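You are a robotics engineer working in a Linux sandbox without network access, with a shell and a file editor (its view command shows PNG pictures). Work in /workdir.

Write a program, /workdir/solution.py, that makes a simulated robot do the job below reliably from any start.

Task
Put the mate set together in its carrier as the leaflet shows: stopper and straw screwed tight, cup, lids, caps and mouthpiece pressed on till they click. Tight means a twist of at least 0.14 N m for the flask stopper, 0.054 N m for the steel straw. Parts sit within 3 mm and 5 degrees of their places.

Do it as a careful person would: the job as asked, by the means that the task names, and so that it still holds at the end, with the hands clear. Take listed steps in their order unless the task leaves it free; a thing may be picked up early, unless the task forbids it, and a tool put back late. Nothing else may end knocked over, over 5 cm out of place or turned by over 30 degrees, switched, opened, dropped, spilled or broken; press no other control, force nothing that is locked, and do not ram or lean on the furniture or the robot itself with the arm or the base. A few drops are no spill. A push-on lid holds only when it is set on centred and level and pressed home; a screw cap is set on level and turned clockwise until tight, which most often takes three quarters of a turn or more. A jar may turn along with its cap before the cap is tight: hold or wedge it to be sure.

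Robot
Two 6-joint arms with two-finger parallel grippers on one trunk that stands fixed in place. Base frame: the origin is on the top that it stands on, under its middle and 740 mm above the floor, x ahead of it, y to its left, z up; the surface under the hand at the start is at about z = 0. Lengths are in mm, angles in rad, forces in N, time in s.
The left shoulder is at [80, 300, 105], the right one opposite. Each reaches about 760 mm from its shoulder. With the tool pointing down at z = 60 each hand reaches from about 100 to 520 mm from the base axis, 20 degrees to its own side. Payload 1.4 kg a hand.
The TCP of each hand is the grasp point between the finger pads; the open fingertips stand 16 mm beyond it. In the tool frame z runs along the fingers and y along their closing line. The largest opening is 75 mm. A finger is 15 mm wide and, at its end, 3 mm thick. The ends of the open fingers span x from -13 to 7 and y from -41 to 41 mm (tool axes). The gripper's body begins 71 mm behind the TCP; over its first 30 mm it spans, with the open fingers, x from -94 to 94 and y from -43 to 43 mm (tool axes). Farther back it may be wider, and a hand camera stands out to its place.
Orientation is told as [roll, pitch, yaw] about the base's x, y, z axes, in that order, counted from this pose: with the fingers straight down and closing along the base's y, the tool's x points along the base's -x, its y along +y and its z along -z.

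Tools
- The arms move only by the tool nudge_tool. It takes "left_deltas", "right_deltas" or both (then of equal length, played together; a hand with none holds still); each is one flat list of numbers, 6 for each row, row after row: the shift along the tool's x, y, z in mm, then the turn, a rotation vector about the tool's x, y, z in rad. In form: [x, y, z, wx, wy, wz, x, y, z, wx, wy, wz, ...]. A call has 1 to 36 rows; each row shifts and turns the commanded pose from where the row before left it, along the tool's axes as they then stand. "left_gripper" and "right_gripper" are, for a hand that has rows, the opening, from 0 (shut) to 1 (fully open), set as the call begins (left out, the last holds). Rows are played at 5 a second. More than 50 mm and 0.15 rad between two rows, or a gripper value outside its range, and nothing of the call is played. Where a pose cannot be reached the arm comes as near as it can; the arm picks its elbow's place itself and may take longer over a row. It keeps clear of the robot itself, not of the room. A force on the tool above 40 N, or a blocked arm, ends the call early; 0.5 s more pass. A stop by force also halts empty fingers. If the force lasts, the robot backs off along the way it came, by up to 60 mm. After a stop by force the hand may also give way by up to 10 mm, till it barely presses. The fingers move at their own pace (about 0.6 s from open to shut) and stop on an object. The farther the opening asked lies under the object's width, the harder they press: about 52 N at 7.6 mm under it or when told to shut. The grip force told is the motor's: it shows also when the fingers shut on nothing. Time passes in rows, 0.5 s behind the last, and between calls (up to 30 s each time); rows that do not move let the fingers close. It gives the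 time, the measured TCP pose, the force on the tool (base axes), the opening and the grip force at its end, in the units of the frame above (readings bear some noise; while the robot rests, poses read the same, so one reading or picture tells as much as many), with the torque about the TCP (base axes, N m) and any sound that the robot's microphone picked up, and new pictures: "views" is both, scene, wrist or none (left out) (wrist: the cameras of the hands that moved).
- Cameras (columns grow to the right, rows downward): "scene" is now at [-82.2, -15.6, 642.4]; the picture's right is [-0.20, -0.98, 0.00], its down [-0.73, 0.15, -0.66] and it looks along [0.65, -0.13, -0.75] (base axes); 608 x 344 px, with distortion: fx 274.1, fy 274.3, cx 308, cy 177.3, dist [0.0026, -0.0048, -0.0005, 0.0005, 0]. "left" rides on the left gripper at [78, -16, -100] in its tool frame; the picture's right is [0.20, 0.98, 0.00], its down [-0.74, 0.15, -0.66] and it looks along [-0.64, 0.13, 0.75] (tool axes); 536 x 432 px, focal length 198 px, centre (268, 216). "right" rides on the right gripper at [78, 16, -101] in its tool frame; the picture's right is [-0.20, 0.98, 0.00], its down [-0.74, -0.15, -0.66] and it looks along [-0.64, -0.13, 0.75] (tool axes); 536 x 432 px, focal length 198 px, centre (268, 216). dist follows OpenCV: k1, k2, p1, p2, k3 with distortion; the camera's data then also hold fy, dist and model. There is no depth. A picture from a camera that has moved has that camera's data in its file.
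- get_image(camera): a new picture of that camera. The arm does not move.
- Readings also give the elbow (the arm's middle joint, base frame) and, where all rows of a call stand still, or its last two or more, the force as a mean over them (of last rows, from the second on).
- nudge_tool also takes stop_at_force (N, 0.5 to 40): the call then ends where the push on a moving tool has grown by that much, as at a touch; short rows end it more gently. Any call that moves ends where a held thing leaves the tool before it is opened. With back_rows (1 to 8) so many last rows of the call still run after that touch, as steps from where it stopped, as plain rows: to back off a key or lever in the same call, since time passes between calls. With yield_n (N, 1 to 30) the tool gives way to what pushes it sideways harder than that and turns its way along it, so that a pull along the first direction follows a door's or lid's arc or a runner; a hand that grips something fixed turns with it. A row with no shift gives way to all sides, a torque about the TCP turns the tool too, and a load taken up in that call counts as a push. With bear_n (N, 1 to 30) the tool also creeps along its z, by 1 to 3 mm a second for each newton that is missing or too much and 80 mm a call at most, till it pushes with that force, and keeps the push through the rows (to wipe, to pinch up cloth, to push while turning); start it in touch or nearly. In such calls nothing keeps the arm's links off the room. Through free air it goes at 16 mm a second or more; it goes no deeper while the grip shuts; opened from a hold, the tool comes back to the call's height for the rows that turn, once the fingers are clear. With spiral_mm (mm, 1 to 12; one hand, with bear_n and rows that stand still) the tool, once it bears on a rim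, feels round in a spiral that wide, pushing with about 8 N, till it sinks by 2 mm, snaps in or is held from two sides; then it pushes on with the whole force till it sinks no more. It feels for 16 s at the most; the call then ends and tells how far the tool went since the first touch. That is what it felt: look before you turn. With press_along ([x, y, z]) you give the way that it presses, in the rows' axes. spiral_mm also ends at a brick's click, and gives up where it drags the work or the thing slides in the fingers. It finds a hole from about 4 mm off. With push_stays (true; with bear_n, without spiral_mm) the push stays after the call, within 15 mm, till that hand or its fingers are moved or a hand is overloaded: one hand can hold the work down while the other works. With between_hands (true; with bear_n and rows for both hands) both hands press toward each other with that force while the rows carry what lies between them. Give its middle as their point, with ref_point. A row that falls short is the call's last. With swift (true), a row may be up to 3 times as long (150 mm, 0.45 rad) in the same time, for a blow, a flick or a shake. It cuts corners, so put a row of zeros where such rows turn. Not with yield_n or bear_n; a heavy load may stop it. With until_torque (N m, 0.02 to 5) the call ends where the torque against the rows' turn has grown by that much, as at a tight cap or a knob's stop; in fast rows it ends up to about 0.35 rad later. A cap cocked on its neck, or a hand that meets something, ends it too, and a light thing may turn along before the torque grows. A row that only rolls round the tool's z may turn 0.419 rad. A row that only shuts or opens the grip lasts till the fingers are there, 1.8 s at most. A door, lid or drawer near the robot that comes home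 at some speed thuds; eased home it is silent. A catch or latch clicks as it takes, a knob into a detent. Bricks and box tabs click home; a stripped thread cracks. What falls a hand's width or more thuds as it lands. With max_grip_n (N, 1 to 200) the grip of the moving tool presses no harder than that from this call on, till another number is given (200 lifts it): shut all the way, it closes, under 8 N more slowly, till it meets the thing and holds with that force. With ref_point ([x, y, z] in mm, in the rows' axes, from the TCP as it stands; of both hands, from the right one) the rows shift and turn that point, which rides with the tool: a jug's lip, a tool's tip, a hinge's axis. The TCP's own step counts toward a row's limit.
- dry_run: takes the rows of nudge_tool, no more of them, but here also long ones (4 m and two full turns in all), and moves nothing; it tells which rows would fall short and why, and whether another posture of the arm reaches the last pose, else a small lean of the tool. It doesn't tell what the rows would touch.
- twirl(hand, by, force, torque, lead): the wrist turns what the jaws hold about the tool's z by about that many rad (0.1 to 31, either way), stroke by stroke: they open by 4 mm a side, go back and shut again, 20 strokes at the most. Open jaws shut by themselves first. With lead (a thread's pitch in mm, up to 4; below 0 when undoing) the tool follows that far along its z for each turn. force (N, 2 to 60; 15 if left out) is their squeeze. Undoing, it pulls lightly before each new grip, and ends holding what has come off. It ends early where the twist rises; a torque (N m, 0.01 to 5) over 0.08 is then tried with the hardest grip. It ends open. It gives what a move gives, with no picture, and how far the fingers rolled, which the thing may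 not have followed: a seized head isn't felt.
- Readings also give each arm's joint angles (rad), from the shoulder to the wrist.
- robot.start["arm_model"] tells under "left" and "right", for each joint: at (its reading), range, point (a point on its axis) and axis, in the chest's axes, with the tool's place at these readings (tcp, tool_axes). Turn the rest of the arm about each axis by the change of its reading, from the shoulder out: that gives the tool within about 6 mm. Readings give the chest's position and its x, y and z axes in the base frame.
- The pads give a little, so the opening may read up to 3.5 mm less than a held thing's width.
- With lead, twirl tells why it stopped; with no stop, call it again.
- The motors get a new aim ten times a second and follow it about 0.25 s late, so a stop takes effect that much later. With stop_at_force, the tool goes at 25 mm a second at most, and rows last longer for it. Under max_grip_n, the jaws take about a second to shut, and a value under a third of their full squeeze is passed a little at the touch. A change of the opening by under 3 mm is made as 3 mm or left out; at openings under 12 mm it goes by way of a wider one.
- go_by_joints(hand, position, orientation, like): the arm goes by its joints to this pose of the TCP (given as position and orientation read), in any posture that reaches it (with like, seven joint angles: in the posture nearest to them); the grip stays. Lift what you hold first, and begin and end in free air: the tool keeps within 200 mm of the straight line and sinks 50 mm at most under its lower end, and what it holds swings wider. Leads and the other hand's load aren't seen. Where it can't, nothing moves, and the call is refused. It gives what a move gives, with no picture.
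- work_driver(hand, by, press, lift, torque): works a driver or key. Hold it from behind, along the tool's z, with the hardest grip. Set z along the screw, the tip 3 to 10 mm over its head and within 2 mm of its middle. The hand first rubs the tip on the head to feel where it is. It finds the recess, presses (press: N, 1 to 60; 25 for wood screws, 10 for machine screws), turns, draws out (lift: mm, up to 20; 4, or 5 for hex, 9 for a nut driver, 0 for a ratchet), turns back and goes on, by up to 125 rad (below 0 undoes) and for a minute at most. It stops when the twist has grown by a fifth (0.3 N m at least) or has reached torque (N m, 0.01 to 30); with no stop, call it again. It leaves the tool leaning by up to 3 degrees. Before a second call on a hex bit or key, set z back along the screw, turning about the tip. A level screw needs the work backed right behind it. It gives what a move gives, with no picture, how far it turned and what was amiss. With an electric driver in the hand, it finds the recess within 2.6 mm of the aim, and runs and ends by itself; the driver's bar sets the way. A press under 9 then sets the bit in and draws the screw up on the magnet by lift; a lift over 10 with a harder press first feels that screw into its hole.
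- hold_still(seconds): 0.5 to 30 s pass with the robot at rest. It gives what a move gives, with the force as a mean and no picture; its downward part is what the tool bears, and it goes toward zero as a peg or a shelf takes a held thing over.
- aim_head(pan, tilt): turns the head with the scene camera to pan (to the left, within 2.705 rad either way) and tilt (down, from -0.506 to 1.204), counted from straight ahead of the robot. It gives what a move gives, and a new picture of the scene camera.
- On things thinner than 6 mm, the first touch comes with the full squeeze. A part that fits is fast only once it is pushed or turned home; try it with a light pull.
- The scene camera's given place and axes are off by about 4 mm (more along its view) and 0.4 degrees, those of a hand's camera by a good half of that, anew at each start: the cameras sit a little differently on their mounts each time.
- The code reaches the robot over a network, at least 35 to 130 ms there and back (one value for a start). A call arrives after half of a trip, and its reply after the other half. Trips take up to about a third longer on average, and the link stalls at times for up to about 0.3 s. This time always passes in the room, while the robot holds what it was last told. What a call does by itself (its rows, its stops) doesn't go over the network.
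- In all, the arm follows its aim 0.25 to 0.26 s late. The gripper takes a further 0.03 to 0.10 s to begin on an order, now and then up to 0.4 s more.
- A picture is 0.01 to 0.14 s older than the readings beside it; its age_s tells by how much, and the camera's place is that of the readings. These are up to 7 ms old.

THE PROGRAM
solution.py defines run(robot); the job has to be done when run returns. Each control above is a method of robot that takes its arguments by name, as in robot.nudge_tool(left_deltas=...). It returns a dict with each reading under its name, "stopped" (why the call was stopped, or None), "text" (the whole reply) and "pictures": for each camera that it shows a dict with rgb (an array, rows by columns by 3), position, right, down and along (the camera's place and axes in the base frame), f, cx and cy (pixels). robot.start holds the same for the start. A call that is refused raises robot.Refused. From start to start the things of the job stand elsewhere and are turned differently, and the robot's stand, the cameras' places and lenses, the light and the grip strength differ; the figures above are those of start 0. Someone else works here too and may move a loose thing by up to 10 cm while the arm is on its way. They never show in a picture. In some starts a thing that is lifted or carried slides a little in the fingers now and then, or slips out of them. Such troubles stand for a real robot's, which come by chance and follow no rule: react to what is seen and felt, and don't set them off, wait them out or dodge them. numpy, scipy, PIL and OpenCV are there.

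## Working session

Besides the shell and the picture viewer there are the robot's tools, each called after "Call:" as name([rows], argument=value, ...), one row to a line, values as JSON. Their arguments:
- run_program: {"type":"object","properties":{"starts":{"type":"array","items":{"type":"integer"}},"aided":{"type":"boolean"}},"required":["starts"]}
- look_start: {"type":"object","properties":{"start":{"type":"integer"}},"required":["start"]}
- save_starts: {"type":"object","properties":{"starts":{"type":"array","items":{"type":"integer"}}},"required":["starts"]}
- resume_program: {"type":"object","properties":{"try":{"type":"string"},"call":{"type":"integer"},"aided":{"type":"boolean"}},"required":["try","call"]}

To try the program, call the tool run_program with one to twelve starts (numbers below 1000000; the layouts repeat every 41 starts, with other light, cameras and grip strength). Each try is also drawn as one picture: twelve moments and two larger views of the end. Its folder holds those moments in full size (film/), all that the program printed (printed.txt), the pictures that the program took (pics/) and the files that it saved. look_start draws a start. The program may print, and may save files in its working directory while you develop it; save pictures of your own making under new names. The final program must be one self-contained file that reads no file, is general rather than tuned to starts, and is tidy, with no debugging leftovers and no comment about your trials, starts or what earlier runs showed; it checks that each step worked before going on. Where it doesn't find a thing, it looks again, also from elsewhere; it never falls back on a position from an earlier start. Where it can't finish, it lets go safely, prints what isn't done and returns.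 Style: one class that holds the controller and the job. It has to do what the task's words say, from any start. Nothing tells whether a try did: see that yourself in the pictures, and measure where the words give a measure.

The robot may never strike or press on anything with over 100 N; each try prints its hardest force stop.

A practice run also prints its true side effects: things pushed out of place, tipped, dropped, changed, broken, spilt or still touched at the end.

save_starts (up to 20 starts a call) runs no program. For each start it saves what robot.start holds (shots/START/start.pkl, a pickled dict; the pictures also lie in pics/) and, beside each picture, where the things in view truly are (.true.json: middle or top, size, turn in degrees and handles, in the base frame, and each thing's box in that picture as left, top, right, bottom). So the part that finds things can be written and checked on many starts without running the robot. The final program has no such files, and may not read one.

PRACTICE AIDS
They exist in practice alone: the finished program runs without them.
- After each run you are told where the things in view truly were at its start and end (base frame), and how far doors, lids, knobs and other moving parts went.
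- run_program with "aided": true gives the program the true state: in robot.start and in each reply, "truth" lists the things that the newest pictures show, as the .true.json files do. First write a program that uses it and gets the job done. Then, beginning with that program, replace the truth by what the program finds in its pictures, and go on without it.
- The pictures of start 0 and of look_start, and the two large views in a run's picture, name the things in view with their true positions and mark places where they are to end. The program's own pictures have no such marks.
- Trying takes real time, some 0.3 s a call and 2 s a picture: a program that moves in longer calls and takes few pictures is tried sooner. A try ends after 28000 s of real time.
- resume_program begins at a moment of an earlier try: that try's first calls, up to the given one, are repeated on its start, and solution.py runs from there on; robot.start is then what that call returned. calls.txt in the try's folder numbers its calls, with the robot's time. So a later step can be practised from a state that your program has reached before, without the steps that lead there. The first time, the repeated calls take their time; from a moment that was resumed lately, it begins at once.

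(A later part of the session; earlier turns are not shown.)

```bash
cd /workdir && cat src/22_parts.py src/25_pictures.py src/30_state.py
```

```text
def pinch_at(height, width, skew=0.0, give=6.0):
    """A grip round a point of a part's axis, square to it or askew; the fingers close to the width, or by the give less."""
    return SimpleNamespace(point=height * UP, width=width, skew=skew, give=give)


def odd_pinches(name):
    """Pairs of a doubt and a grip that is good enough to carry a part that lies."""
    form, found = SHAPES[name], []
    side = np.r_[np.linspace(form.profile[:-1], form.profile[1:], 30).reshape(-1, 2),
                 np.c_[np.hypot(*form.edges[:, :2].T), form.edges[:, 2]]]
    for share in (0.3, 0.5, 0.7, 0.9):
        for skew in np.arange(8) * np.pi / 8:
            across, along = ((np.r_[side, side * [-1, 1]] - [0, share * form.height]) @ spin(2, skew)[:2, :2]).T
            span = np.r_[across[np.abs(along) < 8], 0]
            width = 2 * np.abs(span).max()
            if width - 8 < np.ptp(span) and 6 < width < WIDEST - 6:
                found.append((abs(np.sin(2 * skew)) + 2 * abs(share - 0.5), pinch_at(share * form.height, width, skew, width - 4)))
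    return found


def part(base, height, depth, grip, squeeze, tilt, fit="loose", rest=0.0, twist=0.0, pitch=0.0, x=0.0, weight=0.0):
    """A part sits on its base at the height, after entering by the depth; unfastened, it rests higher.

    It is pinched at (height, width), best with the hand at this tilt.  A screwed one is tight at the twist.
    """
    return SimpleNamespace(base=base, seat=frame([x, 0, height]), depth=depth, pinch=pinch_at(*grip), squeeze=squeeze, tilt=tilt,
                           fit=fit, rest=rest, twist=twist, pitch=pitch, weight=weight)


def resting_place(base, seat, depth=0.0):
    return SimpleNamespace(base=base, seat=seat, depth=depth, rest=0.0)


def pinching(pinch, t, yaw, tilt):
    """The poses, at these yaws and tilts, that have the fingertips at the point of a pinch on a part at the frame t."""
    poses = np.stack(np.broadcast_arrays(*to_world(t, pinch.point), yaw, tilt), -1)
    poses[..., 2] = np.maximum(poses[..., 2], 8)
    poses[..., :3] -= PINCH * tool_frame(poses)[..., :3, 2]
    return poses


def pocketed(x, grip, squeeze, tilt, weight):
    return part("carrier", FLOOR, DECK - FLOOR, grip, squeeze, tilt, x=x, weight=weight)


def fallen(stuff, middle, leans=(90, 180)):
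    """A fallen part shows a stuff round this height on its axis, and it rests at one of these leans, in degrees."""
    return SimpleNamespace(stuff=stuff, middle=middle, leans=np.multiply(leans, DEG))


def slipped(doubt, slide, swing, drop=0.0, turn=0.0):
    """A guess at how a held part has slipped: down by a share of its height over the pads, and round their closing line.

    It may be off by about the slide and the swing, and it must fit the pictures better by the doubt to be believed.
    """
    return SimpleNamespace(doubt=doubt, slide=slide, swing=swing, drop=drop, turn=turn)


def outline_of(name, t):
    return to_world(t, SHAPES[name].edges[:, :3])


def leaning(name, lean):
    """The frame of a part that touches the table and leans toward x, with its middle over the origin."""
    t = frame(axes=spin(1, lean)) @ frame(-FALLEN[name].middle * UP)
    return frame(-outline_of(name, t)[:, 2].min() * UP) @ t


def upright(t):
    return t[2, 2] > 0.95


def lying(t):
    return abs(t[2, 2]) < 0.95


def pairings(picks, places, slack):
    """For rows of holds: the merits of going from each to each, and the lean by which the part then misses its posture."""
    miss = wrapped(picks[:, 6, None] - places[:, 6])
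    miss = np.sign(miss) * np.maximum(np.abs(miss) - 0.051, 0)
    return np.where(np.abs(miss) <= slack, np.minimum(picks[:, 5, None], places[:, 5]) - 15 * np.abs(miss), -99), miss


FLOOR = 14.0
PARTS = {
    "sugar tin": pocketed(POCKETS["sugar tin"][0], (60, 44), 30, 0.3, 0.7),
    "yerba tin": pocketed(POCKETS["yerba tin"][0], (77, 54), 30, 0.35, 1.0),
    "flask": pocketed(POCKETS["flask"][0], (127, 57.6), 60, 0.6, 1.8),
    "filter": pocketed(SLOT, (45.5, 13.9), 25, 0.3, 0.0),
    "mate cup": pocketed(POCKETS["mate cup"][0], (49, 56.5), 40, 0.3, 1.0),
    "straw": part("filter", 44.2, 7.4, (75, 14.4), 35, 0.1, "screw", 3.4, 0.054, 1.1),
    "stopper": part("flask", 171.2, 13.5, (23.5, 37.4), 35, 0.5, "screw", 9.0, 0.14, 3.0),
    "yellow lid": part("sugar tin", 71.4, 6.2, (16.3, 44), 45, 0.2, "push", 1.0),
    "green lid": part("yerba tin", 93.3, 6.2, (16.3, 53.8), 45, 0.2, "push", 1.0),
    "steel cup": part("flask", 157.0, 27.7, (34, 58), 40, 0.5, "push", 1.0),
    "mouthpiece": part("straw", 114.8, 12.7, (11, 13.5), 35, 0.4, "push", 9.0),
    "yellow cap": part("yellow lid", 29.0, 11.2, (10.8, 22), 35, 0.2, "push", 1.0),
    "green cap": part("green lid", 29.0, 11.2, (10.8, 26.7), 35, 0.2, "push", 1.0)}
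FALLEN = {
    "sugar tin": fallen("yellow", 20), "yerba tin": fallen("green", 25), "flask": fallen("red", 45, [90]),
    "filter": fallen("speck", 26, [86]), "mate cup": fallen("olive", 38, [84, 180]), "straw": fallen("brass", 78, [90]),
    "stopper": fallen("black", 17, [76, 90, 180]), "steel cup": fallen("speck", 26),
    "yellow lid": fallen("yellow", 17, [123, 90, 180]), "green lid": fallen("green", 17, [128, 90, 180]),
    "mouthpiece": fallen("blue", 12), "yellow cap": fallen("yellow", 8), "green cap": fallen("green", 8)}
STEPS = (("sugar tin", "yerba tin", "flask"), ("filter", "mate cup"), ("straw", "stopper"), ("yellow lid", "green lid"),
         ("steel cup",), ("mouthpiece", "yellow cap", "green cap"))
TILTS, ALL_TILTS, SWINGS = np.arange(0, 1.35, 0.1), np.arange(-1, 1.45, 0.1), np.arange(-1.8, 1.81, 0.2)
SLIPS = [slipped(0.0, 0.6, 0.008), slipped(0.08, 3, 0.012), slipped(0.16, 3, 0.08), slipped(0.18, 12, 0.012), slipped(0.28, 12, 0.2)] + [
    slipped(0.32, 8, 0.18, drop, turn) for turn in (0, 0.35, -0.35, 0.7, -0.7) for drop in (0.9, 0.45, 0)]
FIRMEST, PINCH, LIFT, CAUTION = 36.0, 11.0, 40.0, 6.0


# ---------------------------------------------------------------------------------------------------------- pictures

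GAMMA = 2.2


def ramp(value, start, end):
    return np.clip((value - start) / (end - start), 0, 1)


def stuff_odds(image, field):
    """For each stuff, how well each pixel's colour suits it; the table serves to balance the white."""
    image = image + 6
    light = image.sum(-1)
    pale = image[::3, ::3][light[::3, ::3] > np.median(light)]
    white = np.median(pale / pale.sum(-1, keepdims=True), 0) * np.median(pale.sum(-1)) / [1.05, 1, 0.91]
    hue, depth, value = cv2.split(cv2.cvtColor((image / white).astype(np.float32), cv2.COLOR_RGB2HSV))
    hue = (hue + 30) % 360 - 30

    vivid = ramp(depth + 0.8 * value, 1.02, 1.14)

    def tint(low, high, soft):
        return ramp(hue, low - soft, low) * ramp(hue, high + soft, high)

    around = cv2.medianBlur((100 * value).clip(0, 255).astype(np.uint8), 15) / 100 + 0.01
    odds = {"edge": field[..., 0] + field[..., 2],
            "speck": cv2.dilate(ramp(value / around, 0.9, 0.55), np.ones((3, 3))),
            "white": ramp(depth, 0.45, 0.3) * ramp(value, 0.35, 0.5),
            "black": ramp(value, 0.55, 0.35) * ramp(depth * value, 0.2, 0.12),
            "red": tint(-5, 16, 4) * ramp(depth, 0.3, 0.5) * ramp(value, 0.2, 0.35),
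            "green": tint(70, 130, 16) * ramp(depth, 0.12, 0.28),
            "yellow": tint(30 + 10 * np.minimum(depth, 0.6), 46, 2.5) * vivid * ramp(depth, 0.12, 0.22)
            * ramp(value + ramp(depth, 0.7, 0.9) * ramp(hue, 44, 40) / 4, 0.5, 0.75),
            "blue": tint(188, 210, 10) * ramp(depth, 0.1, 0.25) * ramp(value, 0.1, 0.35),
            "olive": tint(40, 55, 4) * ramp(depth, 0.3, 0.48) * ramp(value, 0.95, 0.75),
            "brass": tint(30, 46, 5) * ramp(depth, 0.35, 0.6),
            "teak": tint(10, 26, 4) * ramp(depth, 0.22, 0.42),
            "pine": tint(28.5, 33, 3) * vivid * ramp(depth, 0.2, 0.35)}
    return {STUFFS.index(stuff): (255.4 * share).astype(np.uint8) for stuff, share in odds.items()}


def edge_field(image):
    """The products of the picture's gradients, which saturate at a clear edge."""
    dx, dy = (cv2.Sobel(image, cv2.CV_32F, *order, scale=1 / 8) for order in ((1, 0), (0, 1)))
    field = np.dstack([(dx * dx).sum(-1), (dx * dy).sum(-1), (dy * dy).sum(-1)])
    return field / (field[..., :1] + field[..., 2:] + (3 + 0.012 * image.sum(-1, keepdims=True)) ** 2)


def new_view(camera, picture):
    """A picture made ready for fitting; its mount is the camera's told place."""
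    image = cv2.GaussianBlur(picture["rgb"].astype(np.float32), (0, 0), 0.6)
    light = cv2.GaussianBlur((picture["rgb"].astype(np.float32) / 255) ** GAMMA, (0, 0), 0.6)
    field = edge_field(image)
    told = frame(picture["position"], squared_up(np.array([picture[key] for key in ("right", "down", "along")]).T))
    return SimpleNamespace(
        camera=camera, mount=told, light=light, odds=stuff_odds(image, field), field=field,
        focal=np.array([picture["f"], picture.get("fy", picture["f"])]), centre=np.array([picture["cx"], picture["cy"]]) - 0.5,
        warp=picture.get("dist"), spread={}, weight=1.0 if camera in HANDS else 0.5, size=np.array(image.shape[1::-1]))


def pixels(view, points):
    """Where points, given in the camera's frame, show in the picture."""
    flat = points[..., :2] / np.maximum(points[..., 2:], 1)
    if view.warp is not None:
        k1, k2, p1, p2 = view.warp[:4]
        squared = np.minimum(np.sum(flat ** 2, -1, keepdims=True), 3)
        flat = flat * (1 + squared * (k1 + k2 * squared) + 2 * flat @ [[p2], [p1]]) + squared * [p2, p1]
    return flat * view.focal + view.centre


def in_picture(view, points):
    at = pixels(view, points)
    return (points[..., 2] > 25) & (at > 4).all(-1) & (at < view.size - 5).all(-1)


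def sampled(image, places):
    flat = places.reshape(-1, places.shape[-2], 2).astype(np.float32)
    values = [cv2.remap(image, flat[k:k + 30000], None, cv2.INTER_LINEAR, borderMode=cv2.BORDER_REPLICATE)
              for k in range(0, len(flat), 30000)]
    return np.concatenate(values).reshape(places.shape[:-1] + image.shape[2:]) / np.float32(255 if image.dtype == np.uint8 else 1)


def traced(view, samples, t, glare=0.0):
    """Edge samples of a thing at the frame t in the camera's frame, as they show in the picture.

    Gives their pixels, normals, pixel shifts per shift and turn of the thing, the stuffs ahead and behind, and for
    these how well any colour suits them, since a top face may glare.
    """
    points = samples[:, :3]
    at = pixels(view, to_world(t, points))
    steps = [np.broadcast_to(axis, points.shape) for axis in np.eye(3)] + [np.cross(axis, points) for axis in np.eye(3)]
    rates = np.stack([(pixels(view, to_world(t, points + 0.001 * step)) - at) / 0.001 for step in steps], -1)
    normal = unit(np.einsum("nij,nj->ni", rates[..., :3], samples[:, 3:6]))[:, ::-1] * [1, -1]
    stuffs, pardon = np.zeros((len(points), 2), int), np.zeros((len(points), 2), np.float32)
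    for face in (0, 1):
        behind = np.einsum("ni,nij,nj->n", normal, rates[..., :3], samples[:, 9 + 6 * face:12 + 6 * face]) < 0
        rows = np.arange(len(points)), behind.astype(int)
        stuffs[rows] = np.maximum(stuffs[rows], samples[:, 18 + face])
        on_top = samples[:, 6 + 6 * face:9 + 6 * face] @ (view.lens @ t)[2, :3] > 0.9
        pardon[rows] = np.maximum(pardon[rows], glare * on_top * (samples[:, 18 + face] > 0))
    return SimpleNamespace(at=at, normal=normal, rates=rates, stuffs=stuffs, pardon=pardon)


def suiting(odds, trace, places, inset):
    """How well the colours on both sides of edges at these places suit the trace, and how much they set them off."""
    suits, sets_off = np.ones(places.shape[:-1], np.float32), np.zeros(places.shape[:-1], np.float32)
    for side, sign in enumerate((1, -1)):
        for stuff in np.unique(trace.stuffs[:, side]):
            if stuff in odds:
                rows = trace.stuffs[:, side] == stuff
                inside, outside = (sampled(odds[stuff], places[..., rows, :] + way * inset * trace.normal[rows]) for way in (sign, -sign))
                suits[..., rows] *= np.maximum(0.15 + 0.85 * inside, trace.pardon[rows, side])
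                sets_off[..., rows] += (inside - outside) * (trace.stuffs[rows, 1 - side] != stuff)
    return suits, sets_off


def blurred(view, trace, blur):
    """The edge field and the odds of the trace's stuffs, spread so that a rough place still scores."""
    blur = 1.35 ** round(np.log(blur) / np.log(1.35))
    if view.spread.get("blur") != blur:
        view.spread = {"blur": blur, "field": cv2.GaussianBlur(view.field, (0, 0), blur) * (1 + blur / 4)}
    for stuff in set(trace.stuffs.ravel()) & set(view.odds) - set(view.spread):
        view.spread[stuff] = cv2.GaussianBlur(view.odds[stuff], (0, 0), 0.6 * blur)
    return view.spread["field"], view.spread


def edge_scores(field, odds, trace, places, inset):
    """How well the picture bears out each edge of a trace at these places."""
    x, y = trace.normal.T
    across = np.c_[x * x - 0.7 * y * y, 3.4 * x * y, y * y - 0.7 * x * x].astype(np.float32)
    suits, sets_off = suiting(odds, trace, places, inset)
    return np.einsum("...ni,ni->...n", sampled(field, places), across) * suits + 0.5 * sets_off


def rough_step(view, trace, spread, rng):
    """The shift and turn, likely under the covariance spread, that best lays a trace on the picture's edges."""
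    values, vectors = np.linalg.eigh(spread)
    root = vectors * np.sqrt(np.maximum(values, 0))
    _, reach, axes = np.linalg.svd(np.einsum("ni,nij->nj", trace.normal, trace.rates) @ root, full_matrices=False)
    root, reach = root @ axes.T, reach / np.sqrt(len(trace.at)) + 1e-6
    blur, weight = max(reach[0] / 4, 1.0), 3 * min(len(trace.at), 40) ** 0.7
    tries = np.r_[np.zeros((1, 6)), 1.3 * rng.normal(size=(int(np.clip(150 * reach[0], 40, 1500)), 6))]
    for _ in range(int(np.log(blur) / np.log(1.35)) + 4):
        places = trace.at + np.einsum("nij,kj->kni", trace.rates, tries @ root.T)
        score = weight * edge_scores(*blurred(view, trace, blur), trace, places, 0.8 + blur).mean(1) - 0.5 * (tries ** 2).sum(1)
        best = tries[np.argsort(-score)[:12]]
        tries = np.r_[best, np.repeat(best, 20, 0) + rng.normal(size=(240, 6)) * np.minimum(0.7 * blur / reach, 0.6)]
        blur = max(blur / 1.35, 0.8)
    return root @ best[0]


def nearest_edges(view, trace, reach):
    """Offsets along the normals to the best edges near a trace, and how far each can be trusted."""
    offsets = np.arange(-reach - 1, reach + 1.1, 0.5)
    places = trace.at + offsets[:, None, None] * trace.normal
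    along = trace.normal[:, ::-1] * [1, -1]
    light = sum(sampled(view.light, places + k * along) for k in (-1, 0, 1)) / 3
    colours = 255 * light ** (1 / GAMMA)
    slope = np.linalg.norm(colours[2:] - colours[:-2], axis=-1)
    clear = slope ** 2 / (slope ** 2 + (3 + 0.012 * colours[1:-1].sum(-1)) ** 2)
    slope = np.linalg.norm(light[2:] - light[:-2], axis=-1) * 255
    suits, sets_off = suiting(view.odds, trace, places[2:-2], 1.5)
    before, peak, after = slope[:-2], slope[1:-1], slope[2:]
    trust = (peak >= before) & (peak > after)
    trust = trust * clear[1:-1] * suits * np.sqrt(peak / (slope.max(0) + 1e-6))
    pick = np.argmax(trust * (1 + sets_off) * np.exp(-0.5 * (offsets[2:-2, None] / reach) ** 2), 0), np.arange(len(trace.at))
    bend = np.minimum(before - 2 * peak + after, -1e-6)[pick]
    return offsets[2:-2][pick[0]] + 0.25 * np.clip((before - after)[pick] / bend, -1, 1), trust[pick]


def behind_balls(centres, radii, eye, points):
    rays, centres = points - eye, centres - eye
    length = np.linalg.norm(rays, axis=1, keepdims=True)
    ahead = (rays / length) @ centres.T
    nearest = np.clip(ahead, 0, length)
    return (np.sum(centres ** 2, 1) - 2 * nearest * ahead + nearest ** 2 < radii ** 2).any(1)

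class MateSetJob:
    """The controller and the job."""

    def __init__(self, robot):
        self.robot = robot
        self.rng = np.random.default_rng(0)
        self.mean, self.cov, self.slots = np.zeros(0), np.zeros((0, 0)), {}
        self.things, self.sounds, self.views, self.way_back = {}, set(), [], None
        self.missed, self.strayed, self.fallen = set(), set(), set()
        self.left, self.fastened, self.reason, self.caution = list(PARTS), set(), None, CAUTION
        self.pinch = {name: part.pinch for name, part in PARTS.items()}
        self.joints, self.opening, self.aim, self.mounts = {}, {}, {}, {}
        self.lag = {hand: np.zeros(6) for hand in HANDS}
        for hand in HANDS:
            self.add_unknowns((hand, "offset"), np.array([1.3, 1.2, 1.5, 2.0, 1.0, 2.5]) * DEG)
            self.add_unknowns((hand, "sag"), np.array([0, 0.25, 0.5, 0.6, 0.2, 0]) * DEG)
            self.add_unknowns((hand, "play"), PLAY)
            self.add_unknowns((hand, "base"), [7, 7, 7])
            self.add_unknowns((hand, "camera"), [1.7, 1.7, 2.9] + [0.18 * DEG] * 3)
        self.add_unknowns(("scene", "camera"), [4, 4, 7] + [0.45 * DEG] * 3)
        self.take_reading(robot.start)
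        for hand in HANDS:
            self.aim[hand] = self.read_frame(hand)

    # ------------------------------------------------------------------------------------------------- the estimate

    def add_unknowns(self, key, spread):
        """Gives the filter unknowns with mean zero and this spread, in place of earlier ones under the same key."""
        if key not in self.slots:
            self.slots[key] = slice(len(self.mean), len(self.mean) + len(spread))
            self.mean, self.cov = np.pad(self.mean, (0, len(spread))), np.pad(self.cov, (0, len(spread)))
        slot = self.slots[key]
        self.mean[slot] = self.cov[slot, :] = self.cov[:, slot] = 0
        self.loosen(key, spread)

    def loosen(self, key, spread):
        """Adds a spread, or a covariance, to that of some unknowns."""
        slot = self.slots[key]
        self.cov[slot, slot] += spread if np.ndim(spread) == 2 else np.diag(np.square(spread))

    def loosen_stack(self, name):
        """Allows for the part at the bottom of a stack having shifted or leaned in the carrier; with the straw on it leans far."""
        while name in PARTS and name in self.things and self.things[name].parent != "carrier":
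            name = self.things[name].parent
        if name in PARTS and name in self.things:
            lean = 0.008 if name != "filter" else 0.05 if "straw" in self.fastened else 0.02
            self.loosen(name, [0.5, 0.5, 0.3, lean, lean, 0])

    def slip_spread(self, name, slide, swing):
        """The covariance of a held part that may have slid and swung between the pads by about so much."""
        closing = self.where(self.things[name].parent)[:3, 1] @ self.where(name)[:3, :3]
        along, lever = np.outer(closing, closing), np.eye(6)
        lever[:3, 3:] = np.cross(np.eye(3), self.pinch[name].point)
        return lever @ block_diag(min(slide, SHAPES[name].height / 6) ** 2 * (np.eye(3) - 0.9 * along),
                                  swing ** 2 * (along + 0.05 * np.eye(3))) @ lever.T

    def unknowns(self, key, state=None):
        return (self.mean if state is None else state)[..., self.slots[key]]

    def put(self, name, t, spread, parent=None):
        """Records that a thing is at the frame t and moves with the parent, a hand or another thing."""
        self.things[name] = SimpleNamespace(parent=parent, local=np.linalg.inv(self.where(parent)) @ t)
        self.add_unknowns(name, spread)
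        self.missed.discard(name)
        self.fallen.discard(name)

    def lost(self, name):
        return name not in self.things or name in self.missed | self.fallen

    def where(self, name, state=None):
        """The true frame of a hand or a thing."""
        if name is None:
            return np.eye(4)
        if name in HANDS:
            q = self.joints[name]
            t = link_frames(name, q + self.joint_errors(name, q, state))[3]
            t[..., :3, 3] += self.unknowns((name, "base"), state)
            return t
        thing = self.things[name]
        return self.where(thing.parent, state) @ thing.local @ displaced(self.unknowns(name, state))

    def joint_errors(self, hand, q, state=None):
        offset, sag, play = (self.unknowns((hand, key), state) for key in ("offset", "sag", "play"))
        return offset + play + sag * gravity_loads(q)

    def true_joints(self, hand, t):
        return joint_angles(hand, frame(-self.unknowns((hand, "base"))) @ t)

    def read_joints(self, hand, t):
        """The joint angles that read when the tool is truly at the frames t."""
        q = self.true_joints(hand, t)
        return q - self.joint_errors(hand, q - self.joint_errors(hand, q))

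    def command_for(self, hand, t, push=0.0):
        """The frames to command so that the tool truly comes to the frames t, and pushes down there."""
        q, load = self.read_joints(hand, t), self.held(hand)
        q = q + self.lag[hand] + (push - (PARTS[load].weight if load else 0)) * deflections(hand, q)
        return link_frames(hand, q.clip(JOINT_LOW + 0.006, JOINT_HIGH - 0.006))[3]

    def strength(self, hand, t):
        """How hard a hand can push down at the frames t before the command of a joint is out of its range."""
        q = self.read_joints(hand, t)
        rates = deflections(hand, q)
        return np.min((np.where(rates > 0, JOINT_HIGH - q, q - JOINT_LOW) - 0.02) / (np.abs(rates) + 1e-9), -1)

    def family(self, name):
        """A thing and all that moves with it."""
        return [name] + [member for child, thing in self.things.items() if thing.parent == name for member in self.family(child)]

    def held(self, hand):
        return next((name for name, thing in self.things.items() if thing.parent == hand), None)

    def read_frame(self, hand):
        axes = Rotation.from_euler("xyz", self.reading[hand + "_orientation"]).as_matrix() @ FINGERS_DOWN
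        return frame(self.reading[hand + "_position"], axes)

    def take_reading(self, reply):
        """Takes in a reply; the play of a joint is forgotten as the joint moves."""
        self.reading = reply
        self.sounds.update(re.findall("[a-z]+", reply.get("heard") or ""))
        for hand in HANDS:
            q = joint_angles(hand, self.read_frame(hand))
            kept = np.exp(-np.abs(q - self.joints.get(hand, q)).max() / 0.25)
            slot = self.slots[hand, "play"]
            self.mean[slot] *= kept
            self.cov[slot, :] *= kept
            self.cov[:, slot] *= kept
            self.loosen((hand, "play"), PLAY * np.sqrt(1 - kept ** 2))
            self.joints[hand], self.opening[hand] = q, reply[hand + "_opening"]
        return reply
```

```bash
cd /workdir && cat src/40_motion.py
```

```text
    # -------------------------------------------------------------------------------------------------------- moving

    def play(self, hand, rows, opening=None, **options):
        """Plays rows in as many calls as they need; tells whether all were played."""
        if opening is not None:
            options[hand + "_gripper"] = float(np.clip(opening / WIDEST, 0, 1))
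        for first in range(0, len(rows), 36):
            options[hand + "_deltas"] = [float(v) for v in np.ravel(rows[first:first + 36])]
            reply = self.take_reading(self.robot.nudge_tool(**options))
            if reply["stopped"] or "out of reach" in reply["text"]:
                self.anchor(hand)
                return False
        return True

    def anchor(self, hand):
        """Commands a hand to where it is, so that its command is known again."""
        self.aim[hand] = self.read_frame(hand)
        position, orientation, angles = (self.reading[f"{hand}_{key}"] for key in ("position", "orientation", "joint angles"))
        with contextlib.suppress(self.robot.Refused):
            self.take_reading(self.robot.go_by_joints(hand=hand, position=position, orientation=orientation, like=angles))

    def command(self, hand, aims, stride=35.0, rest=1, **options):
        """Shifts the commanded frame through the aims; tells whether it got to the last one unstopped."""
        rows = []
        for aim in aims:
            step = np.linalg.inv(self.aim[hand]) @ aim
            turn = rotation_vector(step[:3, :3])
            count = int(max(np.linalg.norm(step[:3, 3]) / stride, np.linalg.norm(turn) / 0.14)) + 1
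            rows += [np.r_[Rotation.from_rotvec(-turn * k / count).apply(step[:3, 3]), turn] / count for k in range(count)]
            self.aim[hand] = aim
        return self.play(hand, rows + [np.zeros(6)] * rest, **options)

    def move(self, hand, t, push=0.0, **options):
        """Moves the tool straight to a true frame, where it is to push down so hard."""
        return self.command(hand, [self.command_for(hand, t, push)], **options)

    def settle(self, hand, t, point=(0, 0, 0), within=0.6, tries=4):
        """Comes down to a true frame, each time from the same side, till the joints' lag is known at a point of the tool."""
        goal = self.read_joints(hand, t)
        back = self.read_joints(hand, frame(11 * UP) @ t) - goal
        back = np.copysign(np.maximum(np.abs(back), BACKLASH), back + 1e-4)
        for attempt in range(tries):
            way = joint_angles(hand, self.command_for(hand, t)) + np.outer([1, 0.8, 0.45, 0.2, 0.06, 0], back)
            if not self.command(hand, link_frames(hand, way.clip(JOINT_LOW, JOINT_HIGH))[3], rest=2):
                raise RuntimeError(f"the {hand} hand was stopped short of its place")
            miss = (to_world(self.where(hand), point) - to_world(t, point)) * [1, 1, 0.5]
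            if np.linalg.norm(miss) < within or attempt == tries - 1:
                return np.linalg.norm(miss)
            self.lag[hand] += np.clip(goal - self.joints[hand], -0.03, 0.03) * (0.7 if attempt else 1)

    def set_fingers(self, hand, opening, **options):
        self.play(hand, np.zeros((2, 6)), opening=opening, **options)

    # ------------------------------------------------------------------------------------------------------ planning

    def balls(self, hand, q, opening, load=None):
        """Centres, radii and girths of the balls that cover an arm at the true joint angles q, its load last."""
        tool = hand_balls(hand, opening)
        girth = np.zeros(0)
        if load is not None:
            tool, girth = np.r_[tool, np.c_[load[:, :3], np.full(len(load), 4.0)]], load[:, 3]
        groups = ARM_BALLS + (tool,)
        centres = np.concatenate([group[:, :3] @ np.swapaxes(t[..., :3, :3], -1, -2) + t[..., None, :3, 3]
                                  for group, t in zip(groups, link_frames(hand, q))], -2)
        radii = np.concatenate([group[:, 3] for group in groups])
        return centres + self.unknowns((hand, "base")), radii, np.pad(girth, (len(radii) - len(girth), 0))

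    def load_of(self, name, grip, level):
        """Level discs (x, y, z, radius), in the tool frame, that cover a thing at the frame grip in that frame.

        Small ones all over its side serve for a thing that is not kept level.
        """
        form = SHAPES[name]
        centres = np.linspace(3, form.height - 3, int(form.height / (12 if level else 20)) + 2)[:, None] * UP
        if not level:
            centres = (centres[:, None] + (form.radius - 4) * CIRCLE[::2]).reshape(-1, 3)
        return np.c_[to_world(grip, centres), np.full(len(centres), form.radius - 3 if level else 2)]

    def present_load(self, hand):
        name = self.held(hand)
        return name and self.load_of(name, np.linalg.inv(self.where(hand)) @ self.where(name), upright(self.where(name)))

    def arm_prisms(self, hand, t=None, opening=None, margin=8.0):
        """An arm as obstacles, where it is or with its tool at the frame t."""
        q = self.true_joints(hand, self.where(hand) if t is None else t)
        centres, radii, girths = self.balls(hand, q, self.opening[hand] if opening is None else opening, self.present_load(hand))
        radii = radii + np.maximum(margin, 28 * (np.arange(len(radii)) < len(ARM_BALLS[0]) + len(ARM_BALLS[1])))
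        return [prism(x, y, z + 0.85 * r, 0.9 * r + g, foot=z - 0.85 * r) for (x, y, z), r, g in zip(centres, radii, girths)]

    def thing_prisms(self, name, t=None):
        t, prisms = self.where(name) if t is None else t, []
        if not upright(t):
            along = standing(0, 0, bearing_of(t[:3, 2]))
            low, high = np.percentile(to_local(along, outline_of(name, t)), [0, 100], axis=0)
            return [prism(*to_world(along, (low + high) / 2)[:2], high[2], 0, *(high - low)[:2] / 2, heading(along))]
        for x, y, _, _, length, width, radius, _, top in SHAPES[name].prisms:
            x, y, top = to_world(t, [x, y, top])
            prisms.append(prism(x, y, top, radius, length, width, heading(t)))
        return prisms

    def obstacles(self, hand=None, without=()):
        """The things that no hand holds and, for a given hand, the other arm."""
        prisms = [p for name, thing in self.things.items() if name not in without and thing.parent not in HANDS
                  for p in self.thing_prisms(name)]
        return prisms + (self.arm_prisms(OTHER[hand]) if hand else [])

    def room(self, hand, t, opening, prisms, load=None, enough=40.0):
        """The least gap between an arm with its tool at the frames t and all else; negative where out of reach.

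        The gaps of fingers and load count in full, the others less the caution; a joint near its end counts like a gap.
        """
        q = self.true_joints(hand, t.reshape(-1, 4, 4))
        angles = np.array([q, q - self.joint_errors(hand, q)])
        slack = np.minimum(angles - JOINT_LOW, JOINT_HIGH - angles).min((0, 2))
        room = np.minimum(slack * 250 + 1 - self.caution, enough)
        alive = np.flatnonzero(room > 0)
        if len(alive):
            centres, radii, girths = self.balls(hand, q[alive], opening, load)
            first = sum(map(len, ARM_BALLS))
            bulky = girths == 0
            bulky[first:first + 2 * len(FINGER_BALLS)] = False
            radii = radii + self.caution * bulky
            gaps = np.where(bulky | (girths > 0), centres[..., 2] - radii, enough)
            gaps = np.minimum(gaps, prism_gaps(centres, radii, girths, prisms, enough))
            upper = len(ARM_BALLS[0])
            gaps[:, upper:] = np.minimum(gaps[:, upper:], prism_gaps(
                centres[:, upper:], radii[upper:], girths[upper:], FIXTURES, enough))
            own = np.linalg.norm(centres[:, first::2, None] - centres[:, None, :upper], axis=-1)
            own = (own - (radii + girths)[first::2, None] - radii[:upper]).min((1, 2))
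            room[alive] = np.minimum.reduce([room[alive], gaps.min(1), own + self.caution])
        return room.reshape(t.shape[:-2])

    def cramped(self, reason):
        """The error for a lack of room; the tries after it make do with less."""
        self.caution = 0.0
        return RuntimeError(reason)

    def route(self, hand, start, goal, opening, prisms, load, patience=900):
        """Corner poses of a way that keeps clear of everything, or None; a load keeps its tilt and stays low."""
        start, goal = np.array(start, float), np.array(goal, float)
        base, scale = arm_base(hand)[:2], np.array([1, 1, 1, 130, 150])
        outward = np.array([bearing_of(pose[:2] - base) for pose in (start, goal)])
        start[3], goal[3] = outward + wrapped([start[3], goal[3]] - outward)
        radius = np.mean([np.linalg.norm(pose[:2] - base) for pose in (start, goal)])
        bends = (start + goal) / 2, np.r_[base + radius * spin(2, outward.mean())[:2, 0], (start + goal)[2:] / 2]
        ends = self.room(hand, tool_frame([start, goal]), opening, prisms, load)
        if ends[1] < -2:
            return None

        def merit(way, pitch):
            marks = np.r_[0, np.cumsum(np.linalg.norm(np.diff(way, axis=0) * scale, axis=1) + 1e-6)]
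            along = np.union1d(np.arange(0, marks[-1], pitch), marks)
            poses = np.stack([np.interp(along, marks, column) for column in way.T], -1)
            wanted = np.minimum(np.minimum(ends[0] - 2 + 0.15 * along, ends[1] - 2 + 0.15 * (marks[-1] - along)), 30)
            short = (wanted - self.room(hand, tool_frame(poses), opening, prisms, load))
            if np.any(short > np.maximum(0.7 * wanted, 1)):
                return -1000 - short.max()
            return -max(short.max(), 0) - 0.02 * marks[-1] - (0 if load is None else 0.05 * poses[:, 2].max())

        def lifted(pose, height, tilt):
            return np.r_[pose[:2], max(pose[2], height), pose[3], pose[4] if load is not None else max(pose[4], tilt)]

        ways = [np.array([start, *(lifted(pose, height, tilt) for pose in (start, bend, goal)), goal]) for bend in bends
                for height, tilt in ((0, 0), (90, 0), (130, 0.1), (170, 0.3), (210, 0.45), (250, 0.6), (290, 0.75))]
        ranked = sorted(((merit(way, 25), k) for k, way in enumerate(ways)), reverse=True)
        for trial in range(patience):
            if trial % 30 == 0 and ranked[0][0] > -1000 and (trial >= 60 or ranked[0][0] > -30):
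                score, k = ranked.pop(0)
                if merit(ways[k], 7) > score - 6:
                    return ways[k]
            way = ways[ranked[min(int(self.rng.exponential(2 + trial / 60)), len(ranked) - 1)][1]].copy()
            sway = np.array([70, 70, 45, 0.4, 0.2 * (load is None)]) * self.rng.choice([0.3, 1, 1.6])
            way[1:4] += self.rng.normal(size=(3, 5)) * sway * (self.rng.random((3, 1)) < 0.6)
            way[1:4, 2] = np.maximum(way[1:4, 2], min(start[2], goal[2]))
            ways.append(way)
            ranked = sorted(ranked + [(merit(way, 25), len(ways) - 1)], reverse=True)
        return None

    def passes(self, hand, goal):
        """Whether an empty hand readily finds a way to a pose."""
        return self.route(hand, pose_of(self.where(hand)), goal, WIDEST, self.obstacles(hand), None, 60) is not None

    def travel(self, hand, goal, opening=None):
        """Takes a hand to a pose by a clear way, and sets the fingers as it starts."""
        width = self.opening[hand] if opening is None else opening
        for _ in range(4):
            way = self.route(hand, pose_of(self.where(hand)), goal, width, self.obstacles(hand), self.present_load(hand))
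            if way is not None:
                break
        else:
            raise self.cramped(f"no clear way for the {hand} hand")
        stride = 22 if self.held(hand) else 36
        poses = []
        for a, b in zip(way[:-1], way[1:]):
            length = np.linalg.norm((b - a) * [1, 1, 1, 260, 260])
            if length > 1:
                share = np.linspace(0, 1, int(length / stride) + 3)[1:, None]
                poses += list(a + (b - a) * (0.5 * share + 0.5 * share ** 2 * (3 - 2 * share)))
        self.lag[hand] = np.zeros(6)
        aims = self.command_for(hand, tool_frame(poses or way[-1:]))
        if not self.command(hand, aims, stride=48, opening=opening):
            raise RuntimeError(f"the {hand} hand was stopped on its way")
        if np.abs(self.joints[hand] - joint_angles(hand, aims[-1])).max() > 0.06:
            self.anchor(hand)
            self.command(hand, aims[-1:])

    def raised(self, hand, pose, by):
        """A pose that is higher by so much, and tilted no more than the wrist needs there."""
        options = pose + np.array([[0, 0, by, 0, tilt] for tilt in np.arange(30) * 0.03])
        return options[np.argmax(self.room(hand, tool_frame(options), WIDEST, [], enough=3))]

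    def rise(self, hand, by):
        """Lifts an empty hand straight up."""
        pose = pose_of(self.where(hand))
        poses = [self.raised(hand, pose, z) for z in np.linspace(0, by, int(by / 13) + 2)[1:]]
        self.command(hand, self.command_for(hand, tool_frame(poses)))

    def park(self, hand):
        """Takes a hand to its own side, where it hides little and is out of the other's way."""
        if np.linalg.norm(self.where(hand)[:3, 3] - sided(hand, PARK)[:3]) > 50:
            self.travel(hand, sided(hand, PARK))

    def viewpoints(self, hand, target, prisms, near=140.0, far=260.0, low=0.15, high=1.0):
        """Poses from which a hand's camera sees the target clear of its own fingers, with its places there."""
        count = 6000
        bearing, dip = self.rng.uniform(-np.pi, np.pi, count), self.rng.uniform(low, high, count)
        sight = np.c_[np.cos(dip) * np.cos(bearing), np.cos(dip) * np.sin(bearing), -np.sin(dip)]
        lens = target - sight * self.rng.uniform(near, far, (count, 1))
        poses = np.c_[np.zeros((count, 3)), bearing + self.rng.uniform(-0.7, 0.7, count), self.rng.uniform(0, 1.4, count)]
        camera = tool_frame(poses) @ MOUNTS[hand]
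        poses[:, :3] = lens - camera[:, :3, 3]
        seen = np.einsum("nij,ni->nj", camera[:, :3, :3], sight)
        column, row = seen[:, 0] / seen[:, 2], seen[:, 1] / seen[:, 2]
        good = (seen[:, 2] > 0) & (np.abs(column) < 0.7) & (row > -0.7) & (row < -0.4) & (poses[:, 2] > 50)
        poses, lens = poses[good], lens[good]
        good = self.room(hand, tool_frame(poses), WIDEST, prisms, enough=20) >= 15
        return poses[good], lens[good]
```

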